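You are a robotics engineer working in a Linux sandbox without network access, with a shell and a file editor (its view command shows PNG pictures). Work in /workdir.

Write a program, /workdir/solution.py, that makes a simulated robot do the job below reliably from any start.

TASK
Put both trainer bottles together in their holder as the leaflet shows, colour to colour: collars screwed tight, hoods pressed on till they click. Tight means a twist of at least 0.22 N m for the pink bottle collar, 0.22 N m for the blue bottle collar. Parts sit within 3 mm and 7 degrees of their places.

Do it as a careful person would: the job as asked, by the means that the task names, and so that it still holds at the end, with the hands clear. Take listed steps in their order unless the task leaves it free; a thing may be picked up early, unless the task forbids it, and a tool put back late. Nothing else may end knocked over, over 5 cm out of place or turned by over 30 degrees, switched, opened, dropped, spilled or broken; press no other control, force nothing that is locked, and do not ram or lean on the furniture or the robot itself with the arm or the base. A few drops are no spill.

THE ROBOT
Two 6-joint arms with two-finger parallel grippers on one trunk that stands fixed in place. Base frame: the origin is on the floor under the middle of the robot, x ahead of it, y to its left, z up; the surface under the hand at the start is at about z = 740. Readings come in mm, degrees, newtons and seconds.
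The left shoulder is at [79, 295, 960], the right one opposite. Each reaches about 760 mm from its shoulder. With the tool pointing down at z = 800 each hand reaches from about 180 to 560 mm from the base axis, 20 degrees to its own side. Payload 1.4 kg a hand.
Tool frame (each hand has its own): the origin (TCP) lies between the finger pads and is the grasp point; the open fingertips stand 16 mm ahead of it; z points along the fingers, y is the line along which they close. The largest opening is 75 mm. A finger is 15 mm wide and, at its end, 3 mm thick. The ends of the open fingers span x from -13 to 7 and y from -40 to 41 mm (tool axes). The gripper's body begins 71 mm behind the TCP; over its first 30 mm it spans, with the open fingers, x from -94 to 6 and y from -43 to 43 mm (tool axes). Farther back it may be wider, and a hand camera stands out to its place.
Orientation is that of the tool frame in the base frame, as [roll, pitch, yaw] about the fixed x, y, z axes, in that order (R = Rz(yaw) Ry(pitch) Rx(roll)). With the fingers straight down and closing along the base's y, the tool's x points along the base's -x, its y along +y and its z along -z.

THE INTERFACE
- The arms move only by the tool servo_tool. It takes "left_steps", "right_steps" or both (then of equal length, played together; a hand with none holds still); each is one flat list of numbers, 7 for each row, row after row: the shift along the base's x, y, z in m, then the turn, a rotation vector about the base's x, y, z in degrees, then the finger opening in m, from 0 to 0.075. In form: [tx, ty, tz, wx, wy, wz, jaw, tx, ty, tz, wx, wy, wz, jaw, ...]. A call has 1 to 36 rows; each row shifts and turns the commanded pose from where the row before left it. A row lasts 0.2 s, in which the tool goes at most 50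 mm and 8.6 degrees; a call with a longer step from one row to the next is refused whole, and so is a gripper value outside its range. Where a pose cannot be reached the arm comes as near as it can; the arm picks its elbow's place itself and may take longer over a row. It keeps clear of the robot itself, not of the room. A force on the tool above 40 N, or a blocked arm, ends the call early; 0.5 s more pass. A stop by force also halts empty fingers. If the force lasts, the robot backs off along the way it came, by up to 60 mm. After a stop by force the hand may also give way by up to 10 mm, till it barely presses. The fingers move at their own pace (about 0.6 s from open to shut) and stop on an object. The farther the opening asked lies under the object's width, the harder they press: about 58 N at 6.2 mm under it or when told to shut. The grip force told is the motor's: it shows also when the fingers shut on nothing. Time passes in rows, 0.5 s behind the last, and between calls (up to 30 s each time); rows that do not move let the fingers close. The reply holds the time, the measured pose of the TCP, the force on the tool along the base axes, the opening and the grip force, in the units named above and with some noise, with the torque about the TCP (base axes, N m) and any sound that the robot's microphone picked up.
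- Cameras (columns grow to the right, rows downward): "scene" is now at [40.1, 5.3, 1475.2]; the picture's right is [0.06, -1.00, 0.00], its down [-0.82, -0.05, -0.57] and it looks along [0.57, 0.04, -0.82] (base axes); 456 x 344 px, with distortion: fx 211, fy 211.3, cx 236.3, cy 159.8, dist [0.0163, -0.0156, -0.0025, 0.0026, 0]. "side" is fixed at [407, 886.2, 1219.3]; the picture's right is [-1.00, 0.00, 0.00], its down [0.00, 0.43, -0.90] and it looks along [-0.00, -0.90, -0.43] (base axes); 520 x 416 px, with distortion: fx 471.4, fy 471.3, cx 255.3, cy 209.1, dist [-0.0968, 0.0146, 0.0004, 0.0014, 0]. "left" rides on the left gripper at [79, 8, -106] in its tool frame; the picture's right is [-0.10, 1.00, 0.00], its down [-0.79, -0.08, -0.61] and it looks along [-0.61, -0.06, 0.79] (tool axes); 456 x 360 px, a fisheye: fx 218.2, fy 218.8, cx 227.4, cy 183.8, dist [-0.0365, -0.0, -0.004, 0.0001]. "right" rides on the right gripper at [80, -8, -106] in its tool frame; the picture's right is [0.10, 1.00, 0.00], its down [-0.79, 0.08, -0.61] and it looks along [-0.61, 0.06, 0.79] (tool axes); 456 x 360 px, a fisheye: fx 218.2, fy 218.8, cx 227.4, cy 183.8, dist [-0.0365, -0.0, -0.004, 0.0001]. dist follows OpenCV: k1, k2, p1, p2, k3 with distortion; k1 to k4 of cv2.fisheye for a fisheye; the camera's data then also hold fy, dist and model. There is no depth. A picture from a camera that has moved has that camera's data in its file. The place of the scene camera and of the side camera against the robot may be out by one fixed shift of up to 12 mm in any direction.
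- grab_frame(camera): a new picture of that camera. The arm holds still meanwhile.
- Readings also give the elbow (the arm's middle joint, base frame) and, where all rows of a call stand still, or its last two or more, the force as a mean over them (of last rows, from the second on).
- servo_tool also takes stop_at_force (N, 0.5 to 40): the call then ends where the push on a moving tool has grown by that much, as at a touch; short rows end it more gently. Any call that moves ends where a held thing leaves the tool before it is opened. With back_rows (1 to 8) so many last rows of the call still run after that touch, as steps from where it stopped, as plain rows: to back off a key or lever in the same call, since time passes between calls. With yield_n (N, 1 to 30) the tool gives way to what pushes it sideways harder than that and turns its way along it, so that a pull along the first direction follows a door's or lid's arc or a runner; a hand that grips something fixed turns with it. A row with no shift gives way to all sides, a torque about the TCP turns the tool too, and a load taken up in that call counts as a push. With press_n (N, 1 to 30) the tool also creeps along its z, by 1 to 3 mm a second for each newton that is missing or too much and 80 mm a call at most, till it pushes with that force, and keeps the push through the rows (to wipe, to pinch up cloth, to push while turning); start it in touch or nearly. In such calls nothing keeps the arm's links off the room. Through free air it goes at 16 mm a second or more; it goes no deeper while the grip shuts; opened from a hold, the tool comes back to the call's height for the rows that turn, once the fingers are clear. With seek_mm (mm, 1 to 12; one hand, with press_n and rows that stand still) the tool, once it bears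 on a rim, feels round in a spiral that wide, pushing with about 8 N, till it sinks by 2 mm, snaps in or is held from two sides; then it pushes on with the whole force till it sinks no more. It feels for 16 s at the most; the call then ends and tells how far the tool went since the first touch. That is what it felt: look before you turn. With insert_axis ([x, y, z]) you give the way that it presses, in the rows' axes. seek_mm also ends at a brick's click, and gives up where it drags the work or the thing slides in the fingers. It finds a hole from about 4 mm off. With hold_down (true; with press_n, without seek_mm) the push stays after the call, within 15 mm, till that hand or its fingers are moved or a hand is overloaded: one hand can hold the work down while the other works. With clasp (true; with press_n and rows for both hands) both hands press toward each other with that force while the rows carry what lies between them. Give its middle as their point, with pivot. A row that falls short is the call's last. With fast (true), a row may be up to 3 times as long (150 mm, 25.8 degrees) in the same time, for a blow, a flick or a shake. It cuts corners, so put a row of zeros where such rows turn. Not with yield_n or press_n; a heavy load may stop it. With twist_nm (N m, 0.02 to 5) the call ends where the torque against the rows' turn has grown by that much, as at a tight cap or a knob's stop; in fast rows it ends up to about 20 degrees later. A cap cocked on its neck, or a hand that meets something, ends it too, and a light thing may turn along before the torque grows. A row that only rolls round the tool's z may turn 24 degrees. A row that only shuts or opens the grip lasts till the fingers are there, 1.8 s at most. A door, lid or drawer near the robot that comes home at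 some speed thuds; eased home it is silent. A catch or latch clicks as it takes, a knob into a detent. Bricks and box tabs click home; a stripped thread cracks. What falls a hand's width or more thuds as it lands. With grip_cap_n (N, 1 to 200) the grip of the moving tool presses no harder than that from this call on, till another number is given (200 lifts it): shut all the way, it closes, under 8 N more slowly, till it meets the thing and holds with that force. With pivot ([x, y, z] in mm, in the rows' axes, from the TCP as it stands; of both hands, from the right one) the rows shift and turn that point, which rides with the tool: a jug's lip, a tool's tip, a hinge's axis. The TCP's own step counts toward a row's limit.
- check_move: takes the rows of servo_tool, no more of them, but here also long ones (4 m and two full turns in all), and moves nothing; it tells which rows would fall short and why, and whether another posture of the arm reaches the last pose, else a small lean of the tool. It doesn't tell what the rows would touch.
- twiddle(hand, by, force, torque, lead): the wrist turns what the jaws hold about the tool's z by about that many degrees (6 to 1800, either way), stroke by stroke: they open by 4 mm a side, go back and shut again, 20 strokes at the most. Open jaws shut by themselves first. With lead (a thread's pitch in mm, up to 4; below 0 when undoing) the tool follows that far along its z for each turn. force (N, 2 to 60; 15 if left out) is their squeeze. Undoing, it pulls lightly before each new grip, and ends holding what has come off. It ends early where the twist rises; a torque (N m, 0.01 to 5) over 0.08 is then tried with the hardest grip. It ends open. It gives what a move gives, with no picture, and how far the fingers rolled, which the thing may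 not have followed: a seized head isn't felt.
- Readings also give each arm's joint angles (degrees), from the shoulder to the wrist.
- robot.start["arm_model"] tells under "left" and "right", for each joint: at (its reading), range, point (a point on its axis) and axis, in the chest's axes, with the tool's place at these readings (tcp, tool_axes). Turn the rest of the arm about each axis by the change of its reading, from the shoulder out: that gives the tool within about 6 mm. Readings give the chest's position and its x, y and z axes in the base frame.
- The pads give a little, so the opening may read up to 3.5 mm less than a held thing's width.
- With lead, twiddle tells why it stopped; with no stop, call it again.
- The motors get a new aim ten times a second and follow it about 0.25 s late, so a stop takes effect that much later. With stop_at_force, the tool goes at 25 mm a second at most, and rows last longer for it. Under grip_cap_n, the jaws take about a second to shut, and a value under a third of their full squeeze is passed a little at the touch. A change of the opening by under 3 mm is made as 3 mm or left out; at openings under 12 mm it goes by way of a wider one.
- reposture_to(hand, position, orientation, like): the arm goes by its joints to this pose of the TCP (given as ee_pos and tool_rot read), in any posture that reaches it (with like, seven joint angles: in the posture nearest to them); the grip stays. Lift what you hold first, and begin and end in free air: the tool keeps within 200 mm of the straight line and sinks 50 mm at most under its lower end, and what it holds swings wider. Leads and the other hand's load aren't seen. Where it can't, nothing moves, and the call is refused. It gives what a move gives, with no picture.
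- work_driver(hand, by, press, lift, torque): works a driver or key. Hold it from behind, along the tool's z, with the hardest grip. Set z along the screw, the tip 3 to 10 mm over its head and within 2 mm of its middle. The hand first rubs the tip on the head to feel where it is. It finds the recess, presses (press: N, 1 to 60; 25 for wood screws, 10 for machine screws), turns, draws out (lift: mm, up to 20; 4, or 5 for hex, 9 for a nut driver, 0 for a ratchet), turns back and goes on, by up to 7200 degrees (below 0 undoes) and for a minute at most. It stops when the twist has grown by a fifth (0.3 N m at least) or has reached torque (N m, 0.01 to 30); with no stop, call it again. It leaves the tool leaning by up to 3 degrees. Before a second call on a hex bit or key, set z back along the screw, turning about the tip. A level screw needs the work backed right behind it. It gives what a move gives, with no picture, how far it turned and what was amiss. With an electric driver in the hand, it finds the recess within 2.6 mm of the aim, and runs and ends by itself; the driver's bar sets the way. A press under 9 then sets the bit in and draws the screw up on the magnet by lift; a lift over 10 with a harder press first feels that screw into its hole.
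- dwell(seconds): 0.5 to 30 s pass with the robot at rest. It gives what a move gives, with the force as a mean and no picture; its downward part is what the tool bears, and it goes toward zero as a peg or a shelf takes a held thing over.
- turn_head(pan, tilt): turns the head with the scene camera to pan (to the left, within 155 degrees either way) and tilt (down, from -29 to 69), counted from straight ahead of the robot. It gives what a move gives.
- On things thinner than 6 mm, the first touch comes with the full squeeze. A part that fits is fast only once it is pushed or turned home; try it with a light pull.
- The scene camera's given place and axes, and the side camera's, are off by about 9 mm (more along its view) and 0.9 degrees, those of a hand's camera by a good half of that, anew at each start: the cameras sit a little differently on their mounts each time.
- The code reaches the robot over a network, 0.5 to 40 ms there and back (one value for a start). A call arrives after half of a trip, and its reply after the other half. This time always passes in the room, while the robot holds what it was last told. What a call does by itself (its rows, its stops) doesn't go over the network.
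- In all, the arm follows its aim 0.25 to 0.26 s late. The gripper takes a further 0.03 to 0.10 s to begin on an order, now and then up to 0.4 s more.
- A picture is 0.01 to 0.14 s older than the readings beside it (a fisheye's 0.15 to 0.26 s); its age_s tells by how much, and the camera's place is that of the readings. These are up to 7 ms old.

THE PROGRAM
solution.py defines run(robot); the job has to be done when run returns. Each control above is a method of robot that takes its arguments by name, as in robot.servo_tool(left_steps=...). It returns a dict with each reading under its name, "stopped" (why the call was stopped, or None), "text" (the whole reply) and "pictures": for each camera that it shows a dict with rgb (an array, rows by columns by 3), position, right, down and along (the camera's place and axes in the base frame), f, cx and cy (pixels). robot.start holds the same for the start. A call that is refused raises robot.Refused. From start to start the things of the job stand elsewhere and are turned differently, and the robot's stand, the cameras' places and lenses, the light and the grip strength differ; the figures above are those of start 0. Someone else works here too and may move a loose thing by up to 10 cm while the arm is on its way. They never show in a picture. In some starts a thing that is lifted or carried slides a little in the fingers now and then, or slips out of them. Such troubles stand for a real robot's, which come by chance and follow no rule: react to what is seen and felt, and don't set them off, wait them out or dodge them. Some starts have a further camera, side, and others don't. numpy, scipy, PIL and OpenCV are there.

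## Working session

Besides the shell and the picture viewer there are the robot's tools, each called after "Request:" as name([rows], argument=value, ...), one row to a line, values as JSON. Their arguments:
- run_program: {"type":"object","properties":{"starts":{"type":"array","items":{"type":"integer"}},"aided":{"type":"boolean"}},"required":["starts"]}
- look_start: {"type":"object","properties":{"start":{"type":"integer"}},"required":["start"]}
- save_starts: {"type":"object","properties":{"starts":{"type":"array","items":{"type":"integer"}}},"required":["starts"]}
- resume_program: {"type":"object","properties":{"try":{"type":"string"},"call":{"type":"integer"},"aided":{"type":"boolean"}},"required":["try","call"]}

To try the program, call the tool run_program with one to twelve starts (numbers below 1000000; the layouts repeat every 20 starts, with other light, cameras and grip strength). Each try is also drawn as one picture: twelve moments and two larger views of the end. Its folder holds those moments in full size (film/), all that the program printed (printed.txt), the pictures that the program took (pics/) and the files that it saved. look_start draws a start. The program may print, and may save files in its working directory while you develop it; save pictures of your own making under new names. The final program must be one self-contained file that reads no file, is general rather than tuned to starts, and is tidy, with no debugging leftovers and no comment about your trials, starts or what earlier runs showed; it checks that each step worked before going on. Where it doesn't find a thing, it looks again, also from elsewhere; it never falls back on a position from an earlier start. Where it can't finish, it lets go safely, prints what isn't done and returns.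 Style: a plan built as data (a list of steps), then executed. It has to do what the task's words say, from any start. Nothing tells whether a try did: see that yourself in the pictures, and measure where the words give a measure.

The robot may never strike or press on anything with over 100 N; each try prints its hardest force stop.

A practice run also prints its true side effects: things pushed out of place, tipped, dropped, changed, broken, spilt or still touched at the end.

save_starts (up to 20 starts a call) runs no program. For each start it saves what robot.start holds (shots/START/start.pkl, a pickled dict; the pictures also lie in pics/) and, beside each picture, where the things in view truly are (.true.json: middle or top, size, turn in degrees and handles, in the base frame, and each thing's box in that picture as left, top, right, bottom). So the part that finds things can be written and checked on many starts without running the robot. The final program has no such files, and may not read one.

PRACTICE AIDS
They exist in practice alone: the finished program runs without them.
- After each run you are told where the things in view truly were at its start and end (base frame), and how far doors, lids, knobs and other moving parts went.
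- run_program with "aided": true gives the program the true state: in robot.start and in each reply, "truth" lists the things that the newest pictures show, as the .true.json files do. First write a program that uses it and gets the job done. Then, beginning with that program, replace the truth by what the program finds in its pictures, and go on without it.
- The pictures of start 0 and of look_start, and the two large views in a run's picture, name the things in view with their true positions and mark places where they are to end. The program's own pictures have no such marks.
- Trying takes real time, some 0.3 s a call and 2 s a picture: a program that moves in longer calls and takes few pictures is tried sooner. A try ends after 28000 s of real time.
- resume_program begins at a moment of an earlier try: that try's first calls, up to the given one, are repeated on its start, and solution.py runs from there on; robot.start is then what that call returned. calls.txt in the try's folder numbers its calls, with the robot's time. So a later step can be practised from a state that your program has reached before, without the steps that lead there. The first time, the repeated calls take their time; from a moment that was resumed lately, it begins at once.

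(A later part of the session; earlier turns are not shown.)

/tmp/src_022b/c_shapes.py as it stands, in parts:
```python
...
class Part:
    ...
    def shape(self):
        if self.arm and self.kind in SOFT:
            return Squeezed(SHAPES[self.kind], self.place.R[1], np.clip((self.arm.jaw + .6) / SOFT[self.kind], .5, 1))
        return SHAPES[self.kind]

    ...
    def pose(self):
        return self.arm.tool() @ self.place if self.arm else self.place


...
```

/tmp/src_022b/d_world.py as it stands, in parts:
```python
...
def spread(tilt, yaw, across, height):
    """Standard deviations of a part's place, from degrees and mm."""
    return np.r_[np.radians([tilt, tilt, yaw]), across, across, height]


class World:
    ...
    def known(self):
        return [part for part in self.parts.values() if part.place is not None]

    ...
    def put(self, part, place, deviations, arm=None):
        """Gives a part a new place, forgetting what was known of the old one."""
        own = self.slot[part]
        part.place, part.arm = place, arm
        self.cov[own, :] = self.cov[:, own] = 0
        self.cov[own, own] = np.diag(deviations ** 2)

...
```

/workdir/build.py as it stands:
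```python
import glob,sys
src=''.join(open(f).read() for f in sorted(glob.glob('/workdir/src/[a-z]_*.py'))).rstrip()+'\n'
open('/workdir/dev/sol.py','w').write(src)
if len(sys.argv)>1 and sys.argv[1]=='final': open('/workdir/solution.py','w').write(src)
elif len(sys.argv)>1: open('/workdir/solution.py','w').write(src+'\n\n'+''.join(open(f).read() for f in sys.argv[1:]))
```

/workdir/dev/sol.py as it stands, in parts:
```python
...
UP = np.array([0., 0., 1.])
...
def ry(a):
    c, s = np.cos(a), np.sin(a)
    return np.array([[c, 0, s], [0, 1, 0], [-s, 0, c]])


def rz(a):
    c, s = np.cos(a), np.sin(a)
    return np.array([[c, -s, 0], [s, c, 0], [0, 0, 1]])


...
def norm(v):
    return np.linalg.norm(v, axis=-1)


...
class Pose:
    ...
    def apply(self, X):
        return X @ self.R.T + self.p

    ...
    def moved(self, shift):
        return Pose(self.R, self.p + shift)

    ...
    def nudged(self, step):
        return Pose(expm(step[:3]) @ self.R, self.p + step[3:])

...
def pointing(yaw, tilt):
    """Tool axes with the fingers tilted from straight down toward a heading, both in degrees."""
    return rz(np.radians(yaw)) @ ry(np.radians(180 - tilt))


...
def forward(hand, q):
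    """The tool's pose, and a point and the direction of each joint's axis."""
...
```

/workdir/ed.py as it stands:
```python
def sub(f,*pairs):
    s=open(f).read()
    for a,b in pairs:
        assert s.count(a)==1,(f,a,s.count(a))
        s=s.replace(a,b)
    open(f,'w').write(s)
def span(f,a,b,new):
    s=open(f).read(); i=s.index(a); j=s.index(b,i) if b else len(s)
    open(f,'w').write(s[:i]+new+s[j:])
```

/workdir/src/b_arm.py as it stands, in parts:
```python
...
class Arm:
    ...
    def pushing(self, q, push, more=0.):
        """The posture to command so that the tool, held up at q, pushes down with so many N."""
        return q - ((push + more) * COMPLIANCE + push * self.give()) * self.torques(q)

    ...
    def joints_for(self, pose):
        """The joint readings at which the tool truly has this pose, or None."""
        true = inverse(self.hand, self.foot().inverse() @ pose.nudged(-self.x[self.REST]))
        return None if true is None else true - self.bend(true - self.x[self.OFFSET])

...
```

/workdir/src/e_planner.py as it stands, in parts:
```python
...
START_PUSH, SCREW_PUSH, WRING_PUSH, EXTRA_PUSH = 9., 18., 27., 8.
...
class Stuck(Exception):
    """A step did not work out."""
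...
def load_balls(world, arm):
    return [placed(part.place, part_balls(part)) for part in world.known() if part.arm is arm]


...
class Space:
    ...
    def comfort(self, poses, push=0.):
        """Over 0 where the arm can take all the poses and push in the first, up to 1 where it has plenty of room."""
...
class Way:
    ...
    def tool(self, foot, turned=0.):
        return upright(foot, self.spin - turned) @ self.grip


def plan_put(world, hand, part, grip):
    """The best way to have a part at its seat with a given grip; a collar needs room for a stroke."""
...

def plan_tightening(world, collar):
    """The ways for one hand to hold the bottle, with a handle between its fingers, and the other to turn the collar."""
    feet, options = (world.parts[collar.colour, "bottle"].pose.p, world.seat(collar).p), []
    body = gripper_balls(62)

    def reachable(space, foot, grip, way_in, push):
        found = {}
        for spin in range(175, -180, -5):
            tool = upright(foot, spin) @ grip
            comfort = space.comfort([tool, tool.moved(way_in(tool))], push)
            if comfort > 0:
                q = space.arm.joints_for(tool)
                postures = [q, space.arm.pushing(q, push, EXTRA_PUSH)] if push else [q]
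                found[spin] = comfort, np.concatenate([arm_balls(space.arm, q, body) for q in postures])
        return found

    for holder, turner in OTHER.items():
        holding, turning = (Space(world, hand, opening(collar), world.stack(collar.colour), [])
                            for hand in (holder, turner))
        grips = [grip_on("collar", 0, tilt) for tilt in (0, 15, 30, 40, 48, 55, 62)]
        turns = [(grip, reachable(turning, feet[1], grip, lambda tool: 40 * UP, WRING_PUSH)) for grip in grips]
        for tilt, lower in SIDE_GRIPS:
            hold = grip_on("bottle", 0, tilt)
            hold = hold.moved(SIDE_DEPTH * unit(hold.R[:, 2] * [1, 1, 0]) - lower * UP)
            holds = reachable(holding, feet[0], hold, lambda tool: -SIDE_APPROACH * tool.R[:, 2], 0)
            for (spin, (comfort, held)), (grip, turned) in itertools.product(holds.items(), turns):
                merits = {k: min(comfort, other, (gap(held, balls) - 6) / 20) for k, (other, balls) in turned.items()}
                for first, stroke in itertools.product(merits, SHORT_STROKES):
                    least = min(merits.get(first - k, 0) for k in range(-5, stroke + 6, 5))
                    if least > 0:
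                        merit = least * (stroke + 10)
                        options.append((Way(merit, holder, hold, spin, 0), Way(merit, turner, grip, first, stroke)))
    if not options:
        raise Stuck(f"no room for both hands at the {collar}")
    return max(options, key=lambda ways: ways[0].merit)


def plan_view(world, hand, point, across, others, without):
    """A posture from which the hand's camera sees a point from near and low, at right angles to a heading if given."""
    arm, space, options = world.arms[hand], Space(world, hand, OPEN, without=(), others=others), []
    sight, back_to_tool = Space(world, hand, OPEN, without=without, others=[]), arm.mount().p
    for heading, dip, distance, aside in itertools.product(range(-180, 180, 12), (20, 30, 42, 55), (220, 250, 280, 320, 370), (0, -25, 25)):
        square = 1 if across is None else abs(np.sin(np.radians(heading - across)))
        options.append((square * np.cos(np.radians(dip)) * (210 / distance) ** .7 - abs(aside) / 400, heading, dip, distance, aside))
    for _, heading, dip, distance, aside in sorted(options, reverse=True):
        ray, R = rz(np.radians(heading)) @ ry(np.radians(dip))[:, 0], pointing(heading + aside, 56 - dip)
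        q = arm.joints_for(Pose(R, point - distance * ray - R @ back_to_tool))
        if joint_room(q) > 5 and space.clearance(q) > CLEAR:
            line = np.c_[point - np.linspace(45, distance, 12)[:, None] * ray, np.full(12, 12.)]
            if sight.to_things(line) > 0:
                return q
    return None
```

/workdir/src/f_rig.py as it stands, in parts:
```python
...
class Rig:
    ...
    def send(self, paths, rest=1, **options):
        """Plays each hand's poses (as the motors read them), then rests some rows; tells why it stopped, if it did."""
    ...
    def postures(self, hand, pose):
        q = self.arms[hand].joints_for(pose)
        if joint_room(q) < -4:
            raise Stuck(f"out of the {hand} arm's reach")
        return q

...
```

```bash
cd /workdir; cat dev/hooks.py; ls dev; cat t_map.py; cat /tmp/t_dev.py; df -h /workdir | tail -1; du -sh runs
```

```text
# ---- development harness
import pickle, os, time, sys, traceback
np.set_printoptions(precision=1, suppress=True, linewidth=200)
def P(*a):
    with open('out.txt','a') as f: print(*a,file=f)
class Proxy:
    """Counts the calls and logs them."""
    def __init__(s,robot,n=0): s.r=robot; s.start=robot.start; s.Refused=robot.Refused; s.n=n; s.truth=None; s.t=0; pickle.dump(robot.start,open('start.pkl','wb'))
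    def __getattr__(s,name):
        def call(**kw):
            r=getattr(s.r,name)(**kw); s.n+=1
            if r.get('truth'): s.truth=r['truth']
            s.t=r.get('time_s',s.t)
            e={k:v for k,v in r.items() if k not in('pictures','text','arm_model')}
            if name=='grab_frame': e['png']=cv2.imencode('.png',r['pictures'][kw['camera']]['rgb'])[1]
            else: e['text']=r.get('text')
            with open('calls.pkl','ab') as f: pickle.dump((s.n,name,kw,e),f)
            if r.get('stopped'): P('   STOP',s.n,r['stopped'])
            if r.get('heard'): P('   HEARD',s.n,r['heard'])
            if name!='grab_frame':
                odd=[l for l in (r.get('text') or '').split('\n') if not l.startswith(('left_','right_','time_s','chest','head pan','stops so far','left joints','right joints','heard'))]
                if odd: P('   TEXT',s.n,odd)
            return r
        return call
def freeze(w):
    return dict(x={h:a.x.copy() for h,a in w.arms.items()},q={h:(a.q.copy(),a.jaw) for h,a in w.arms.items()},cov=w.cov.astype(np.float64),last={a.hand:q for a,q in w.last_seen.items()},
        parts={k:(None if p.place is None else (p.place.R.copy(),p.place.p.copy()),p.arm.hand if p.arm else None,p.fitted,w.slot[p].start) for k,p in w.parts.items()},
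        stands={(p.colour,p.kind):s for p,s in w.stands.items()},back=w.back,trays={c:(t.R,t.p) for c,t in w.trays.items()},wb={h:a.white_balance for h,a in w.arms.items()},mount={h:(a.nominal_mount.R,a.nominal_mount.p) for h,a in w.arms.items()})
def thaw(w,d):
    for h,a in w.arms.items():
        a.x=d['x'][h].copy(); a.q,a.jaw=d['q'][h]; a.white_balance=d['wb'][h]; a.nominal_mount=Pose(*d['mount'][h]); w.last_seen[a]=d['last'][h]
    for k,p in w.parts.items():
        pl,h,p.fitted,st=d['parts'][k]; p.place=None if pl is None else Pose(pl[0].copy(),pl[1].copy()); p.arm=w.arms[h] if h else None; w.slot[p]=slice(st,st+6)
    if d['cov'] is not None: w.cov=d['cov'].copy()
    w.stands={w.parts[k]:s for k,s in d['stands'].items()}; w.back=d['back']; w.trays={c:Pose(*t) for c,t in d.get('trays',{}).items()}
def truth_of(T,part):
    key={'well':'holder','teat':'wide teat','straw':'straw','bottle':part.colour+' trainer','ring':part.colour+' handle','collar':part.colour+' bottle collar','hood':part.colour+' teat hood'}[part.kind]
    T=[t for t in T or [] if key in t['name']]
    if not T: return None
    t=min(T,key=lambda t:norm(np.array(t['centre'])-part.pose.p)); c=np.array(t['centre'],float)
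    if part.kind=='well': c=c+rz(np.radians(t['yaw']))[:,0]*(-65 if part.colour=='pink' else 65)
    return c,t
class Dev:
    def save_state(s,tag):
        pickle.dump(dict(n=s.robot.n,world=freeze(s.world),aim={h:(a.R,a.p) for h,a in s.aim.items()},jaw=dict(s.jaw),way_out={h:(a.R,a.p) for h,a in s.way_out.items()},taken={(p.colour,p.kind):(a.R,a.p) for p,a in s.taken_from.items()},heard=s.heard,extra=getattr(s,'extra',None)),open(f'state_{tag}.pkl','wb')); P(f'#### state {tag} call {s.robot.n} t={s.robot.t}')
    def load_state(s,path):
        d=pickle.load(open(path,'rb')); thaw(s.world,d['world']); s.aim={h:Pose(*a) for h,a in d['aim'].items()}; s.jaw=d['jaw']; s.robot.n=d['n']; s.extra=d['extra']; s.note(s.robot.start)
        s.way_out={h:Pose(*a) for h,a in d.get('way_out',{}).items()}; s.taken_from={s.world.parts[k]:Pose(*a) for k,a in d.get('taken',{}).items()}; s.heard=d.get('heard','')
    def look(s,hand):
        shot=s.shoot(hand); before=freeze(s.world); before['cov']=before['cov'].astype(np.float32); sup=s.world.observe(shot); after=freeze(s.world); after['cov']=None
        with open('looks.pkl','ab') as f: pickle.dump((s.robot.n,hand,before,after,{(p.colour,p.kind):v for p,v in sup.items()}),f)
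        txt=''
        for p in s.world.known():
            if p.arm and all(q.place is not None for q in s.world.parts.values() if q.kind in('well','bottle')):
                seat=s.world.seat(p); txt+=f' | held {p.kind} {sup.get(p,-1):.2f} in {p.place.p} lean {p.pose.lean:.1f} off {p.pose.p-seat.p}'
                a,b=truth_of(s.robot.truth,p),truth_of(s.robot.truth,s.world.parts[p.colour,'well' if p.kind=='bottle' else 'bottle'])
                if a and b: txt+=f" true {(a[0]-b[0])[:2]} z{a[1]['foot_top_z']} t{a[1]['tilt']}"
        P(f'  look {s.robot.n} {hand[0]}',' '.join(f'{p.colour[0]}{p.kind[:2]}{v*10:.0f}' for p,v in sup.items()),txt)
        return sup
    def report(s,colour=None):
        for p in s.world.known():
            a=truth_of(s.robot.truth,p)
            if colour is None or p.colour==colour and (p.fitted or p.kind=='well'):
                P('     ',p,p.pose.p,f'lean {p.pose.lean:.1f} yaw {np.degrees(p.pose.yaw):.0f}',*(() if a is None else ('true',a[0],a[1]['foot_top_z'],a[1]['yaw'],a[1]['tilt'])))
    def status(s,hand,tag=''):
        m=read_pose(s.reading,hand); g=m.gap(s.aim[hand]); r=s.reading
        P(f'   {tag} n{s.robot.n} z {s.arms[hand].tool().p[2]:.1f} lag {g[3:]} {np.degrees(g[:3])} F {r[hand+"_contact_force"]} T {r[hand+"_wrist_torque"]} w {r[hand+"_gripper_width"]} g {r[hand+"_grip_force"]}')
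    def yaws(s,c,kinds=KINDS):
        out=''
        for k in kinds:
            p=s.world.parts[c,k]; a=p.place is not None and truth_of(s.robot.truth,p)
            if a and (p.fitted or p.arm or k=='well'): out+=f" {k[:2]} {a[0]} y{a[1]['yaw']:.0f} t{a[1]['tilt']}"
        P('     T',out)
def resumed(cls,robot,d,tag):
    now=robot.start; p=Proxy(robot); p.start=pickle.load(open(f'/workdir/runs/{d}/start.pkl','rb')); pickle.dump(p.start,open('start.pkl','wb'))
    s=cls(p); p.start=now; s.load_state(f'/workdir/runs/{d}/state_{tag}.pkl'); return s
__pycache__
base.py
calib.py
cam.py
hooks.py
sol.py
tools.py
track.py
x1.py
x10.py
x11.py
x12.py
x13.py
x2.py
x3.py
x4.py
x5.py
x6.py
x7.py
x8.py
x9.py
"""Feasibility of the two-handed step in each layout (and with the holder shifted)."""
import sys,os; sys.path.insert(0,'/workdir'); args=sys.argv[1:]; sys.argv=['x']
import t_mock as M
from t_mock import *
def world(n,sh):
    m=Mock(n,sh); w=World(m.start)
    for k,p in w.parts.items(): p.place=m.T[k]
    w.note_fixtures()
    for k,p in w.parts.items():
        if k[1] not in('well','hood'): p.place=Pose(m.T[k[0],'well'].R,m.seat(k)); p.fitted=True
    return w
for a in args:
    v=[float(x) for x in a.split(',')]; w=world(int(v[0]),v[1:] or [0,0]); out=a
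    for c in COLOURS:
        col=w.parts[c,'collar']; out+=f' | {c} {col.pose.p[:2].round()}'; t=time.process_time()
        try:
            h,y=plan_tightening(w,col); T=y.tool(col.pose.p); H=h.tool(col.pose.p)
            out+=f' m{h.merit/(y.stroke+10):.2f} s{y.stroke} {y.hand[0]} tilt {180-T.lean:.0f} h{heading(T):.0f} hold {180-H.lean:.0f} h{heading(H):.0f}'
        except Stuck as e: out+=' NONE'
        out+=f' {time.process_time()-t:.0f}s'
        try: y=plan_strokes(w,col); out+=f' strokes {y.stroke}{y.hand[0]}'
        except Stuck: out+=' NOSTROKE'
    print(out,flush=True)
import sys,os; sys.path.insert(0,'/workdir'); sys.argv=['x','0']
import importlib.util
spec=importlib.util.spec_from_file_location('sol','/workdir/solution.py'); m=importlib.util.module_from_spec(spec); sys.modules['sol']=m; spec.loader.exec_module(m)
import t_mock as M
def hook(mm): os.makedirs('/tmp/devrun3',exist_ok=True); os.chdir('/tmp/devrun3')
M.main(3,[0,0],hook)
/dev/vda        252G  3.5G   78G   5% /
1.8G	runs
```

```bash
cd /workdir; python3 build.py; export OMP_NUM_THREADS=1; time (python3 t_map.py 4,-10,0 4,10,0 4,0,10 4,0,-10 & python3 t_map.py 9,10,10 9,-10,10 9,10,-10 9,-10,-10; wait)
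```

```text
9,10,10 | pink [447.  95.] m0.87 s20 l tilt 48 h-60 hold 50 h-70 5s strokes 150l | blue [549. 175.] m0.27 s5 r tilt 62 h70 hold 50 h105 2s strokes 100l
4,-10,0 | pink [225.  41.] m0.07 s5 l tilt 0 h45 hold 68 h-60 4s strokes 110r | blue [355.  45.] m0.88 s20 l tilt 48 h-55 hold 56 h-65 5s strokes 150l
9,-10,10 | pink [427.  95.] m0.87 s20 l tilt 48 h-55 hold 50 h-65 5s strokes 150l | blue [529. 175.] m0.45 s10 r tilt 62 h75 hold 50 h105 3s strokes 100l
4,10,0 | pink [245.  41.] m0.30 s5 r tilt 48 h115 hold 56 h75 5s strokes 150l | blue [375.  45.] m0.88 s20 l tilt 48 h-60 hold 56 h-70 6s strokes 150l
9,10,-10 | pink [447.  75.] m0.88 s20 l tilt 48 h-60 hold 56 h-70 5s strokes 150l | blue [549. 155.] m0.51 s5 r tilt 62 h70 hold 50 h100 2s strokes 100l
9,-10,-10 | pink [427.  75.] m0.88 s20 l tilt 48 h-60 hold 56 h-70 5s strokes 150l | blue [529. 155.] m0.76 s5 r tilt 62 h75 hold 56 h90 2s strokes 140l
4,0,10 | pink [235.  51.] m0.14 s5 r tilt 40 h120 hold 62 h80 5s strokes 150l | blue [365.  55.] m0.88 s20 l tilt 48 h-55 hold 56 h-65 5s strokes 150l
4,0,-10 | pink [235.  31.] m0.11 s5 r tilt 0 h-45 hold 62 h75 4s strokes 150l | blue [365.  35.] m0.88 s20 l tilt 48 h-60 hold 56 h-70 5s strokes 150l
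real	1m0.782s
user	1m40.232s
sys	0m0.218s
```

```bash
cd /workdir; cat dev/x13.py; cat ed.py; cat t_mock.py
```

```text
CAP=620; TRIES=3
class Late(BaseException): pass
def number():
    import re
    m=re.search(r'(\d+)$',os.getcwd()); return int(m.group(1)) if m else 0
class X(Dev,Worker):
    watched=None
    def send(s,paths,rest=1,**kw):
        if s.robot.t>CAP: raise Late()
        out=Worker.send(s,paths,rest,**kw)
        if s.watched:
            collar,h=s.watched; o=OTHER[h]; r=s.reading; ax=s.world.seat(collar).p
            s.log.append((s.robot.n,r[o+'_gripper_width'],r[o+'_grip_force'],r[h+'_contact_force'][2],round(float(s.torque(h,ax)),2),round(float(-s.torque(o,ax)),2),s.rel(collar.colour)[0]))
        return out
    def fingers(s,hand,jaw,force=None):
        Worker.fingers(s,hand,jaw,force); s.status(hand,f'fingers {hand} {jaw} {force}')
    def sink(s,hand,goal):
        Worker.sink(s,hand,goal); s.status(hand,f'sunk to {goal.p[2]:.1f}')
    def handles(s,colour,hand):
        y=Worker.handles(s,colour,hand); P('  handles',round(y,1)); s.yaws(colour,('well','bottle','ring','teat','collar')); return y
    def let_collar_go(s,collar):
        s.status(collar.arm.hand,'twisted'); Worker.let_collar_go(s,collar)
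    def rel(s,c):
        a=[truth_of(s.robot.truth,s.world.parts[c,k]) for k in ('bottle','collar','teat','ring')]
        if not all(a[:2]): return (None,None,None)
        return tuple(None if x is None else int((x[1]['yaw']-a[0][1]['yaw'])%360) for x in a[1:])
    def logged_wring(s,collar,way,push,tag):
        s.watched,s.log=(collar,way.hand),[]
        try: out=Worker.wring(s,collar,way,push)
        finally: s.watched=None
        P('  wring',tag,push,repr(s.log),tuple(map(bool,out))); return out
    def wring(s,collar,way,push):
        out=s.logged_wring(collar,way,push,'std')
        if EXPERIMENT and out[0] and not out[1]: s.experiment(collar,way,push)
        return out
    def again(s,collar,way,turned=0):
        s.fingers(OTHER[way.hand],70); s.let_collar_go(collar); s.grasp_collar(collar,way,turned)
    def experiment(s,collar,way,push):
        h,o=way.hand,OTHER[way.hand]; axis=s.world.seat(collar).p
        s.again(collar,way); start=s.spiral(collar,0,1)[0]; s.watched,s.log=(collar,h),[]
        list(s.bear(h,[[start],[start]],push,rest=3))
        for f in HOLDS+(60,): s.fingers(o,0,f)
        s.watched=None; P('  wring margin',push,repr(s.log),())
        s.again(collar,way); s.logged_wring(collar,way,10,'low')
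        s.again(collar,way); s.logged_wring(collar,way,push,'redo')
    def recover(s):
        P('  RECOVER',s.robot.n); Worker.recover(s); s.report()
def logged(name):
    def f(s,part):
        P(f'===== {name} {part} call {s.robot.n} t={s.robot.t} cpu={time.process_time():.0f}')
        try: getattr(Worker,name)(s,part)
        except Exception as e: P('  FAIL',name,part,e,'' if isinstance(e,Stuck) else traceback.format_exc()); s.save_state(f'fail_{name}_{part.colour}_{part.kind}_{s.robot.n}'); raise
        s.yaws(part.colour); s.save_state(f'{name}_{part.colour}_{part.kind}')
    return f
for _n in ('fit','screw_down','tighten','align','check'): setattr(X,_n,logged(_n))
EXPERIMENT=True
def run(robot):
    s,done=X(Proxy(robot)),set()
    colour=COLOURS[number()//3%2]
    plan=[p for p in PLAN if (p[1]==colour or p[2]=='bottle') and p[2]!='hood' and p[0]!='align']
    try:
        s.survey(); s.save_state('survey'); s.report()
        execute(s,plan,done)
        s.finish()
    except Late: print('late')
    except Exception: P(traceback.format_exc()); print(traceback.format_exc()[-300:])
    print('left',len(plan)-len(done),'t',s.robot.t,'calls',s.robot.n)
def sub(f,*pairs):
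    s=open(f).read()
    for a,b in pairs:
        assert s.count(a)==1,(f,a,s.count(a))
        s=s.replace(a,b)
    open(f,'w').write(s)
def span(f,a,b,new):
    s=open(f).read(); i=s.index(a); j=s.index(b,i) if b else len(s)
    open(f,'w').write(s[:i]+new+s[j:])
"""Kinematic mock with perfect sight: python3 t_mock.py layout [dx dy] [-v]"""
import sys,os,pickle,time,traceback; sys.path.insert(0,'/workdir'); sys.path.insert(0,'/workdir/dev')
import numpy as np, sol as S, tl
from sol import *
from tools import truth_poses
from scipy.spatial.transform import Rotation
V='-v' in sys.argv; R='-r' in sys.argv; os.makedirs('/tmp/mockpics',exist_ok=True)
COL=dict(pink=(225,120,140),blue=(50,110,185),green=(70,170,100),yellow=(225,185,90),white=(232,232,230),dark=(30,30,30))
class Mock:
    class Refused(Exception): pass
    def __init__(s,n,shift):
        s.start=pickle.load(open(f'/workdir/shots/{n}/start.pkl','rb')); s.pose={h:read_pose(s.start,h) for h in SIDE}; s.jaw={h:75 for h in SIDE}; s.t=0; s.calls=0; s.pics=0
        tp=truth_poses(tl.truth(n)); s.T={k:sorted(v,key=lambda t:-t.p[1]*(1 if k[0]=='pink' else -1))[0] for k,v in tp.items()}
        for c in COLOURS: s.T[c,'well']=s.T[c,'well'].moved(np.r_[shift,0])
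        s.arm={h:Arm(h,s.start) for h in SIDE}; s.held={h:None for h in SIDE}; s.left=dict(pink=430.,blue=700.); s.wind=dict.fromkeys(COLOURS,0.); s.on=set(); s.heard=None; s.snapped=set(); s.push=dict.fromkeys(SIDE,0); s.worst=(99,)
        s.cap=dict.fromkeys(SIDE,12); s.cmd=dict(s.pose); s.pen=(0,); s.side=0; s.peak=dict.fromkeys(COLOURS,0.); s.discs=[Pose(np.eye(3),s.T[c,'ring'].p) for c in COLOURS]
    def tool(s,h): return s.arm[h].tool(inverse(h,s.pose[h]))
    def seat(s,k): return s.T[k[0],'well'].p+UP*(PLATE+HANDLING[k[1]].seat)
    def reply(s):
        r=dict(stopped=None,time_s=s.t,text='',heard=s.heard); s.heard=None
        for h,p in s.pose.items():
            q=np.degrees(inverse(h,p)); g=SIDE[h]; k=s.held[h] and s.held[h][0]
            r.update({h+'_ee_pos':list(p.p),h+'_tool_rot':list(Rotation.from_matrix(p.R).as_euler('xyz',degrees=True)),h+'_joint angles':[-g*q[0],q[1],0,q[2],q[3],90-g*q[4],-g*q[5]],
              h+'_gripper_width':HANDLING[k[1]].width-1-(.08*(s.cap[h]-12) if k[1]=='bottle' else 0) if k else s.jaw[h],h+'_grip_force':15*bool(k),h+'_contact_force':[0,0,s.push[h]],h+'_wrist_torque':[0,0,s.wind[k[0]]*(1 if k[1]=='collar' else -1) if k else 0]})
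        return r
    def row(s,h,r):
        before=s.tool(h); s.pose[h]=s.cmd[h]=s.cmd[h].nudged(np.r_[np.radians(r[3:6]),r[:3]*1000]); s.jaw[h]=r[6]*1000
        q=inverse(h,s.pose[h]); assert joint_room(q)>-4.5,('unreachable row',h,q)
        tool=s.tool(h); s.push[h]=0
        if s.held[h] and s.held[h][0][1] in ('hood','collar') and norm((s.T[s.held[h][0]].p-s.seat(s.held[h][0]))[:2])<3 and s.T[s.held[h][0]].p[2]<s.seat(s.held[h][0])[2]+7:
            k,place=s.held[h]; c=k[0]; t,pts,ax=forward(h,q); Jt=np.cross(ax,t.apply(PINCH)-pts)/1000
            at=lambda F:(s.arm[h].tool(q+COMPLIANCE*(Jt@F))@place).p
            A=np.array([at(e)-at(0*e) for e in np.eye(3)]).T
            for _ in range(2):
                floor=s.seat(k)+UP*(s.left[c]/120 if k[1]=='collar' else 3*(c not in s.snapped))
                F=np.linalg.solve(A+.15*np.diag([1,1,0]),floor-at(np.zeros(3)))
                if F[2]<0: F=np.r_[np.linalg.solve(A[:2,:2]+.15*np.eye(2),(floor-at(np.zeros(3)))[:2]),0]
                if k[1]=='hood' and F[2]>17 and c not in s.snapped: s.snapped.add(c); s.heard='snap'
            s.side=max(s.side,round(norm(F[:2]),1)); s.push[h]=F[2]; s.pose[h]=forward(h,q+COMPLIANCE*(Jt@F))[0]; tool=s.tool(h)
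        B=np.array([(x,side*(max(s.jaw[h],HANDLING[s.held[h][0][1]].width if s.held[h] else 0)/2+y),z) for side in (1,-1) for z in np.arange(15,-60,-3.) for x in np.linspace(FINGER_FRONT,np.interp(z,*FINGER_BACK),5) for y in (0.8,np.interp(z,*FINGER_THICKNESS))])
        for k,P in s.T.items():
            if not(s.held[h] and s.held[h][0]==k) and s.jaw[h]>=s.was[h] and s.jaw[h]>12 or s.held[h] and s.held[h][0]!=k:
                if norm(P.p-tool.p)<250:
                    X=P.local(tool.apply(B)); n=int((SHAPES[k[1]].solid(X)>0).sum())
                    if n: s.pen=max(s.pen,(n,k,s.calls))
        if s.held[h]:
            k,place=s.held[h]; c=k[0]
            if s.jaw[h]>HANDLING[k[1]].width:
                s.held[h]=None; s.wind[c]=0
                if norm((s.T[k].p-s.seat(k))[:2])<3:
                    s.on.add(k); s.T[k]=Pose(rz(s.T[k].yaw),s.seat(k)+UP*(s.left[c]/120*(k[1]=='collar')+3*(k[1]=='hood' and c not in s.snapped)))
            elif k[1]=='collar' and norm((s.T[k].p-s.seat(k))[:2])<3 and s.T[k].p[2]<s.seat(k)[2]+7:
                d=-np.degrees(before.gap(tool)[2]); used=min(max(d,0),s.left[c]); s.left[c]-=used; d-=used
                if s.held[OTHER[h]]: s.wind[c]+=d/30; s.peak[c]=max(s.peak[c],s.wind[c])
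                else:
                    assert d>-.5 or s.peak[c]>.22,('unscrews',d)
                    for kk in ('bottle','ring'): s.T[c,kk]=Pose(rz(-np.radians(d))@s.T[c,kk].R,s.T[c,kk].p)
                s.T[k]=Pose(rz(s.T[k].yaw),s.seat(k)+UP*s.left[c]/120)
            elif k not in s.on or k[1]!='bottle': s.T[k]=tool@place
        else:
            for k,P in s.T.items():
                if k[1]!='well' and s.jaw[h]<HANDLING[k[1]].width and s.was[h]>HANDLING[k[1]].width:
                    d=P.local(tool.apply(PINCH))
                    if norm(d[:2])<3+2*(k[1]=='bottle') and abs(d[2]-HANDLING[k[1]].grasp+9*(k[1]=='bottle'))<(11 if k[1]=='bottle' else 3): s.held[h]=k,tool.inverse()@P
        s.was=dict(s.jaw)
    was=dict(left=75,right=75)
    def servo_tool(s,**kw):
        rows={h:np.reshape(kw[h+'_steps'],(-1,7)) for h in SIDE if h+'_steps' in kw}; n=len(next(iter(rows.values()))); assert 0<n<=36
        for h in rows: s.cap[h]=min(60,kw.get('grip_cap_n',s.cap[h]))
        for i in range(n):
            for h,R in rows.items():
                assert np.linalg.norm(R[i,:3])<=.05 and np.linalg.norm(R[i,3:6])<=8.6,R[i]
                s.row(h,R[i])
            B=[np.r_[placed(s.tool(h),gripper_balls(max(s.jaw[h],53*bool(s.held[h])))),link_balls(s.arm[h],inverse(h,s.pose[h]))] for h in SIDE]
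            s.worst=min(s.worst,(round(gap(*B),1),s.calls))
        s.t+=n*.2+.5; s.calls+=1
        return s.reply()
    cache={}
    def grab_frame(s,camera):
        s.pics+=1; s.t+=.3; s.calls+=1
        if not R: return dict(pictures={camera:s.start['pictures'][camera]})
        arm=s.arm[camera]; cam=s.tool(camera)@arm.mount(); lens=arm.lens; rep=s.reply(); width=lambda h:rep[h+'_gripper_width']
        if camera not in s.cache: v,u=np.indices(lens.size); s.cache[camera]=lens.rays(np.c_[u.ravel(),v.ravel()].astype(float))
        local=s.cache[camera]; rays=local@cam.R.T; key=camera,round(width(camera))
        if key not in s.cache:
            m=arm.gripper_mask(key[1],3).ravel(); d=np.full(len(rays),np.inf); d[m]=first_hit(Gripper(key[1]),Pose(np.eye(3),np.zeros(3)),arm.mount().p,local[m]@arm.mount().R.T)[0]; s.cache[key]=d
        depth=s.cache[key].copy(); im=np.where(np.isfinite(depth)[:,None],np.float32([30,30,30]),np.float32([170,172,165]))
        things=[(Gripper(width(OTHER[camera])),s.tool(OTHER[camera]),'dark')]+[(DISC,P,'white') for P in s.discs]
        for k,P in s.T.items():
            part=Part(k[1],k[0],P)
            for h in SIDE:
                if s.held[h] and s.held[h][0]==k: s.arm[h].jaw=width(h); part.arm=s.arm[h]; part.place=s.held[h][1]
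            things.append((part.shape,P,part.paint))
        for shape,P,paint in things:
            d,what=first_hit(shape,P,cam.p,rays); k=np.nonzero(d<depth)[0]; depth[k]=d[k]; im[k]=COL[paint]
            if shape is SHAPES['bottle']: z=P.local(cam.p+rays[k]*d[k,None])[:,2]; im[k[(z<66.4)|(z>78.6)]]=COL['white']
        im=cv2.GaussianBlur(im.reshape(*lens.size,3),(0,0),.7)+np.random.default_rng(s.pics).normal(0,1.5,(*lens.size,3))
        im=np.clip(im,0,255).astype(np.uint8); cv2.imwrite(f'/tmp/mockpics/{s.calls:04d}.png',im[::-1,::-1,::-1]) if V else 0
        return dict(pictures={camera:dict(rgb=im)})
def main(n,shift,hook=None):
    os.chdir('/workdir'); m=Mock(n,shift)
    def sync(w):
        for k,p in w.parts.items():
            T=m.T[k]
            if p.place is not None and k[1]!='ring' and T.lean<15: T=Pose(T.R@rz(p.pose.yaw-T.yaw),T.p)
            p.place=p.arm.tool().inverse()@T if p.arm else T
    def observe(w,shot,parts=None): sync(w); return {p:1. for p in w.known()}
    def survey(s):
        s.tour(np.zeros(3)); sync(s.world); s.world.note_fixtures()
    def calib(w,shots): w.cov[:54,:54]=np.diag(np.r_[Arm.SPREAD,Arm.SPREAD]**2)*np.diag(np.tile(np.r_[np.full(21,.01),np.ones(6)],2))
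    if R: S.World.calibrate=calib
    else: S.Rig.survey=survey; S.World.observe=observe; S.World.refit=lambda w,*a:(sync(w),True)[1]; S.World.find=lambda w,*a:sync(w)
    if hook: hook(m)
    for name in ('fit','screw_down','tighten','align','check'):
        def wrapd(f,name=name):
            def g(s,part):
                t,c=m.t,time.process_time()
                try: f(s,part)
                except Stuck:
                    if V: traceback.print_exc()
                    raise
                finally:
                    if V: print(f'  {name} {part}: {m.t-t:.0f} s, cpu {time.process_time()-c:.1f}',m.worst,flush=True)
            return g
        setattr(S.Worker,name,wrapd(getattr(S.Worker,name)))
    t0=time.time(); print('== layout',n,shift,[m.T[c,'well'].p[:2].round() for c in COLOURS],flush=True)
    S.run(m); print('   t',round(m.t),'calls',m.calls,'pics',m.pics,'cpu',round(time.time()-t0),'on',len(m.on),'snap',len(m.snapped),{c:round(v,2) for c,v in m.peak.items()},'ring err',[round(np.degrees(wrap(m.T[c,'ring'].yaw-m.T[c,'well'].yaw,np.pi)),1) for c in COLOURS],'gap',m.worst,'pen',m.pen,'side',m.side,flush=True)
if __name__=='__main__':
    a=[float(v) for v in sys.argv[1:] if v not in('-v','-r')]; main(int(a[0]),a[1:3] or [0,0])
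```

```bash
cd /workdir; awk 'length>120 {print FILENAME": "FNR": "length": "$0}' src/*.py
```

```text
src/c_shapes.py: 27: 121:         self.grid = np.zeros((int((self.top - self.low + 4) * self.CELLS), int((self.width + 2) * self.CELLS)), np.uint8)
src/d_world.py: 170: 123:         """Fits a guess to the nearest views that show it; returns the share of its outline that is there, and the pose."""
src/d_world.py: 211: 121:         """Looks for parts in the shots and gives those that it finds their places; doubt is the cameras' error in mm."""
src/d_world.py: 220: 122:                 if wanted and share > least and all(norm(p.pose.apply(p.shape.mark) - middle) > 25 for p in self.known()):
src/d_world.py: 221: 131:                     self.put(wanted[0], Pose(pose.R, np.r_[pose.p[:2], rest]), spread(1, 8, 8, 2 if like.kind == "bottle" else .7))
src/e_planner.py: 313: 121:                     options.append((merit + liking - cost + plan_put(world, hand, part, grip).merit, (hand, tilt, grip)))
src/e_planner.py: 363: 140:     for heading, dip, distance, aside in itertools.product(range(-180, 180, 12), (20, 30, 42, 55), (220, 250, 280, 320, 370), (0, -25, 25)):
src/e_planner.py: 365: 133:         options.append((square * np.cos(np.radians(dip)) * (210 / distance) ** .7 - abs(aside) / 400, heading, dip, distance, aside))
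src/f_rig.py: 158: 121:             rows = [forward(hand, arm.pushing(self.postures(hand, pose), push, more))[0].nudged(lag) for pose in stretch]
src/f_rig.py: 189: 122:                 place = (np.array([x, y, z + 100 * bool(load_balls(self.world, self.arms[hand]))]) + shift) * [1, side, 1]
```

```bash
cd /workdir; cat > /tmp/e.py <<'EOF'
import sys; sys.path.insert(0,'/workdir')
from ed import *
sub('src/c_shapes.py',
('''        self.grid = np.zeros((int((self.top - self.low + 4) * self.CELLS), int((self.width + 2) * self.CELLS)), np.uint8)
''','''        self.grid = np.zeros([int(size * self.CELLS) for size in (self.top - self.low + 4, self.width + 2)], np.uint8)
'''))
sub('src/d_world.py',
('"""Fits a guess to the nearest views that show it; returns the share of its outline that is there, and the pose."""',
 '"""Fits a guess to the nearest views that show it; returns the share of its outline found, and the pose."""'),
('"""Looks for parts in the shots and gives those that it finds their places; doubt is the cameras\' error in mm."""',
 '"""Looks for parts in the shots and gives those found their places; doubt is the cameras\' error in mm."""'),
('''                if wanted and share > least and all(norm(p.pose.apply(p.shape.mark) - middle) > 25 for p in self.known()):
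                    self.put(wanted[0], Pose(pose.R, np.r_[pose.p[:2], rest]), spread(1, 8, 8, 2 if like.kind == "bottle" else .7))
''','''                vacant = all(norm(p.pose.apply(p.shape.mark) - middle) > 25 for p in self.known())
                if wanted and vacant and share > least:
                    deviations = spread(1, 8, 8, 2 if like.kind == "bottle" else .7)
                    self.put(wanted[0], Pose(pose.R, np.r_[pose.p[:2], rest]), deviations)
'''))
sub('src/e_planner.py',
('''                    options.append((merit + liking - cost + plan_put(world, hand, part, grip).merit, (hand, tilt, grip)))
''','''                    merit += liking - cost + plan_put(world, hand, part, grip).merit
                    options.append((merit, (hand, tilt, grip)))
'''),
('def plan_tightening(world, collar):','def plan_tightening(world, collar, push=WRING_PUSH):'),
('lambda tool: 40 * UP, WRING_PUSH))','lambda tool: 40 * UP, push))'),
('''    def reachable(space, foot, grip, way_in, push):''','''    def reachable(space, foot, grip, way_in, load):'''),
('''space.comfort([tool, tool.moved(way_in(tool))], push)''','''space.comfort([tool, tool.moved(way_in(tool))], load)'''),
('''[q, space.arm.pushing(q, push, EXTRA_PUSH)] if push else [q]''','''[q, space.arm.pushing(q, load, EXTRA_PUSH)] if load else [q]'''),
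('''    if not options:
        raise Stuck(f"no room for both hands at the {collar}")
    return max(options, key=lambda ways: ways[0].merit)
''','''    if options:
        return max(options, key=lambda ways: ways[0].merit)
    if push:
        return plan_tightening(world, collar, 0)
    raise Stuck(f"no room for both hands at the {collar}")
'''))
span('src/e_planner.py','    for heading, dip, distance, aside in itertools.product(range(-180','        q = arm.joints_for(Pose(R, point','''    choices = range(-180, 180, 12), (20, 30, 42, 55), (220, 250, 280, 320, 370), (0, -25, 25)
    for yaw, dip, distance, aside in itertools.product(*choices):
        square = 1 if across is None else abs(np.sin(np.radians(yaw - across)))
        merit = square * np.cos(np.radians(dip)) * (210 / distance) ** .7 - abs(aside) / 400
        options.append((merit, yaw, dip, distance, aside))
    for _, yaw, dip, distance, aside in sorted(options, reverse=True):
        ray, R = rz(np.radians(yaw)) @ ry(np.radians(dip))[:, 0], pointing(yaw + aside, 56 - dip)
''')
sub('src/f_rig.py',
('''            rows = [forward(hand, arm.pushing(self.postures(hand, pose), push, more))[0].nudged(lag) for pose in stretch]
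            yield self.send({hand: rows}, **options)
''','''            commands = [arm.pushing(self.postures(hand, pose), push, more) for pose in stretch]
            yield self.send({hand: [forward(hand, q)[0].nudged(lag) for q in commands]}, **options)
'''),
('''                place = (np.array([x, y, z + 100 * bool(load_balls(self.world, self.arms[hand]))]) + shift) * [1, side, 1]
''','''                loaded = bool(load_balls(self.world, self.arms[hand]))
                place = (np.array([x, y, z + 100 * loaded]) + shift) * [1, side, 1]
'''))
EOF
python3 /tmp/e.py; python3 build.py; awk 'length>120 {print FILENAME": "FNR": "length": "$0}' src/*.py; tail -c 200 src/f_rig.py | cat -A | tail -4; time sh t_all.sh
```

```text
$
    def search(self):$
        """Looks the table over again, each time from other places."""$
        self.world.recheck(self.tour(next(self.shifts)))$
Still running in the background as job /tmp/bash_jobs.1000/541177c4bf47 (pid 2351).
```

```bash
cd /workdir; cat /tmp/bash_jobs.1000/541177c4bf47/stdout; cat /tmp/bash_jobs.1000/541177c4bf47/rc; ls -la /tmp/mock; ps aux | grep t_mock | head
```

```text
$
    def search(self):$
        """Looks the table over again, each time from other places."""$
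        self.world.recheck(self.tour(next(self.shifts)))$
total 84
drwxr-xr-x  2 agent agent 4096 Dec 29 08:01 .
drwxrwxrwt 31 root  root  4096 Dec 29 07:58 ..
-rw-r--r--  1 agent agent  741 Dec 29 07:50 0.txt
-rw-r--r--  1 agent agent  285 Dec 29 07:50 1.txt
-rw-r--r--  1 agent agent  284 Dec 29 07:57 10.txt
-rw-r--r--  1 agent agent  287 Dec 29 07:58 11.txt
-rw-r--r--  1 agent agent  286 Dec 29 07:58 12.txt
-rw-r--r--  1 agent agent  287 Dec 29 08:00 13.txt
-rw-r--r--  1 agent agent  285 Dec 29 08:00 14.txt
-rw-r--r--  1 agent agent  286 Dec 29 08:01 15.txt
-rw-r--r--  1 agent agent  287 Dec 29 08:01 16.txt
-rw-r--r--  1 agent agent   63 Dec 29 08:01 17.txt
-rw-r--r--  1 agent agent   65 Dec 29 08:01 18.txt
-rw-r--r--  1 agent agent  746 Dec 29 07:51 2.txt
-rw-r--r--  1 agent agent  284 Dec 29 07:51 3.txt
-rw-r--r--  1 agent agent  285 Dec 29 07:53 4.txt
-rw-r--r--  1 agent agent  749 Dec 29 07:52 5.txt
-rw-r--r--  1 agent agent  285 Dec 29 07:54 6.txt
-rw-r--r--  1 agent agent  286 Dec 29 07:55 7.txt
-rw-r--r--  1 agent agent  284 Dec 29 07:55 8.txt
-rw-r--r--  1 agent agent  757 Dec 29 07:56 9.txt
agent     2365  0.0  0.0   3660  2400 ?        S    07:48   0:00 xargs -P2 -I{} sh -c python3 t_mock.py {} > /tmp/mock/{}.txt 2>&1
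agent     2516  0.0  0.1   5260  4144 ?        S    08:01   0:00 sh -c python3 t_mock.py 17 > /tmp/mock/17.txt 2>&1
agent     2518  0.0  0.1   5260  4196 ?        S    08:01   0:00 sh -c python3 t_mock.py 18 > /tmp/mock/18.txt 2>&1
agent     2532  0.0  0.0   4320  2660 ?        S    08:02   0:00 grep t_mockcat: /tmp/bash_jobs.1000/541177c4bf47/rc: No such file or directory
```

```bash
cd /workdir; cat /tmp/mock/0.txt /tmp/mock/2.txt /tmp/mock/5.txt /tmp/mock/9.txt /tmp/mock/4.txt /tmp/mock/1.txt
```

```text
== layout 0 [0, 0] [array([472., 134.]), array([490.,   6.])]
tighten blue collar: ('unscrews', np.float64(-0.5883718014357989))
tighten blue collar: the left arm did not get through: None
tighten blue collar: ('unscrews', np.float64(-0.5883505632308922))
tighten blue collar: the left arm did not get through: None
tighten blue collar: ('unscrews', np.float64(-0.5883499567893344))
Held up: ('unreachable row', 'left', None)
Not done: tighten blue collar, align blue ring, fit pink hood, fit blue hood, check pink hood, check blue hood
   t 757 calls 652 pics 274 cpu 70 on 10 snap 0 {'pink': np.float64(0.4), 'blue': 0.0} ring err [np.float64(0.0), np.float64(-54.2)] gap (np.float64(16.1), 556) pen (31, ('blue', 'teat'), 647) side 333.8
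== layout 2 [0, 0] [array([548., -57.]), array([520.,  71.])]
tighten blue collar: ('unscrews', np.float64(-0.5522623469122276))
tighten blue collar: the right arm did not get through: None
tighten blue collar: ('unscrews', np.float64(-0.5522710968361216))
tighten blue collar: the right arm did not get through: None
tighten blue collar: ('unscrews', np.float64(-0.5522621970428699))
Held up: ('unreachable row', 'right', None)
Not done: tighten blue collar, align blue ring, fit pink hood, fit blue hood, check pink hood, check blue hood
   t 767 calls 638 pics 268 cpu 68 on 10 snap 0 {'pink': np.float64(0.39), 'blue': 0.0} ring err [np.float64(-0.0), np.float64(-57.2)] gap (np.float64(16.1), 353) pen (22, ('blue', 'ring'), 635) side 336.4
== layout 5 [0, 0] [array([457., -38.]), array([ 513., -154.])]
tighten blue collar: ('unscrews', np.float64(-0.5573406580982669))
tighten blue collar: the left arm did not get through: None
tighten blue collar: ('unscrews', np.float64(-0.5573324300533792))
tighten blue collar: the left arm did not get through: None
tighten blue collar: ('unscrews', np.float64(-0.557333443103226))
Held up: the left arm did not get through: None
Not done: tighten blue collar, align blue ring, fit pink hood, fit blue hood, check pink hood, check blue hood
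   t 720 calls 627 pics 268 cpu 69 on 10 snap 0 {'pink': np.float64(0.4), 'blue': 0.0} ring err [np.float64(0.0), np.float64(-29.9)] gap (np.float64(14.2), 623) pen (173, ('pink', 'bottle'), 624) side 35.1
== layout 9 [0, 0] [array([437.,  85.]), array([539., 165.])]
tighten blue collar: ('unscrews', np.float64(-0.5800980425592821))
tighten blue collar: the right arm did not get through: None
tighten blue collar: ('unscrews', np.float64(-0.5800875686875685))
tighten blue collar: the right arm did not get through: None
tighten blue collar: ('unscrews', np.float64(-0.5800869000970765))
Held up: ('unscrews', np.float64(-0.7668198105932603))
Not done: tighten blue collar, align blue ring, fit pink hood, fit blue hood, check pink hood, check blue hood
   t 724 calls 622 pics 269 cpu 72 on 10 snap 0 {'pink': np.float64(0.4), 'blue': 0.0} ring err [np.float64(-0.0), np.float64(36.4)] gap (np.float64(15.4), 72) pen (223, ('pink', 'bottle'), 583) side 115.6
== layout 4 [0, 0] [array([235.,  41.]), array([365.,  45.])]
Both bottles are put together.
   t 756 calls 652 pics 274 cpu 116 on 12 snap 2 {'pink': np.float64(0.4), 'blue': np.float64(0.4)} ring err [np.float64(-0.0), np.float64(-0.0)] gap (np.float64(5.6), 376) pen (0,) side 25.3
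== layout 1 [0, 0] [array([388., 121.]), array([484.,  35.])]
Both bottles are put together.
   t 778 calls 689 pics 282 cpu 81 on 12 snap 2 {'pink': np.float64(0.4), 'blue': np.float64(0.4)} ring err [np.float64(-0.0), np.float64(-0.0)] gap (np.float64(17.2), 181) pen (0,) side 13.6
```

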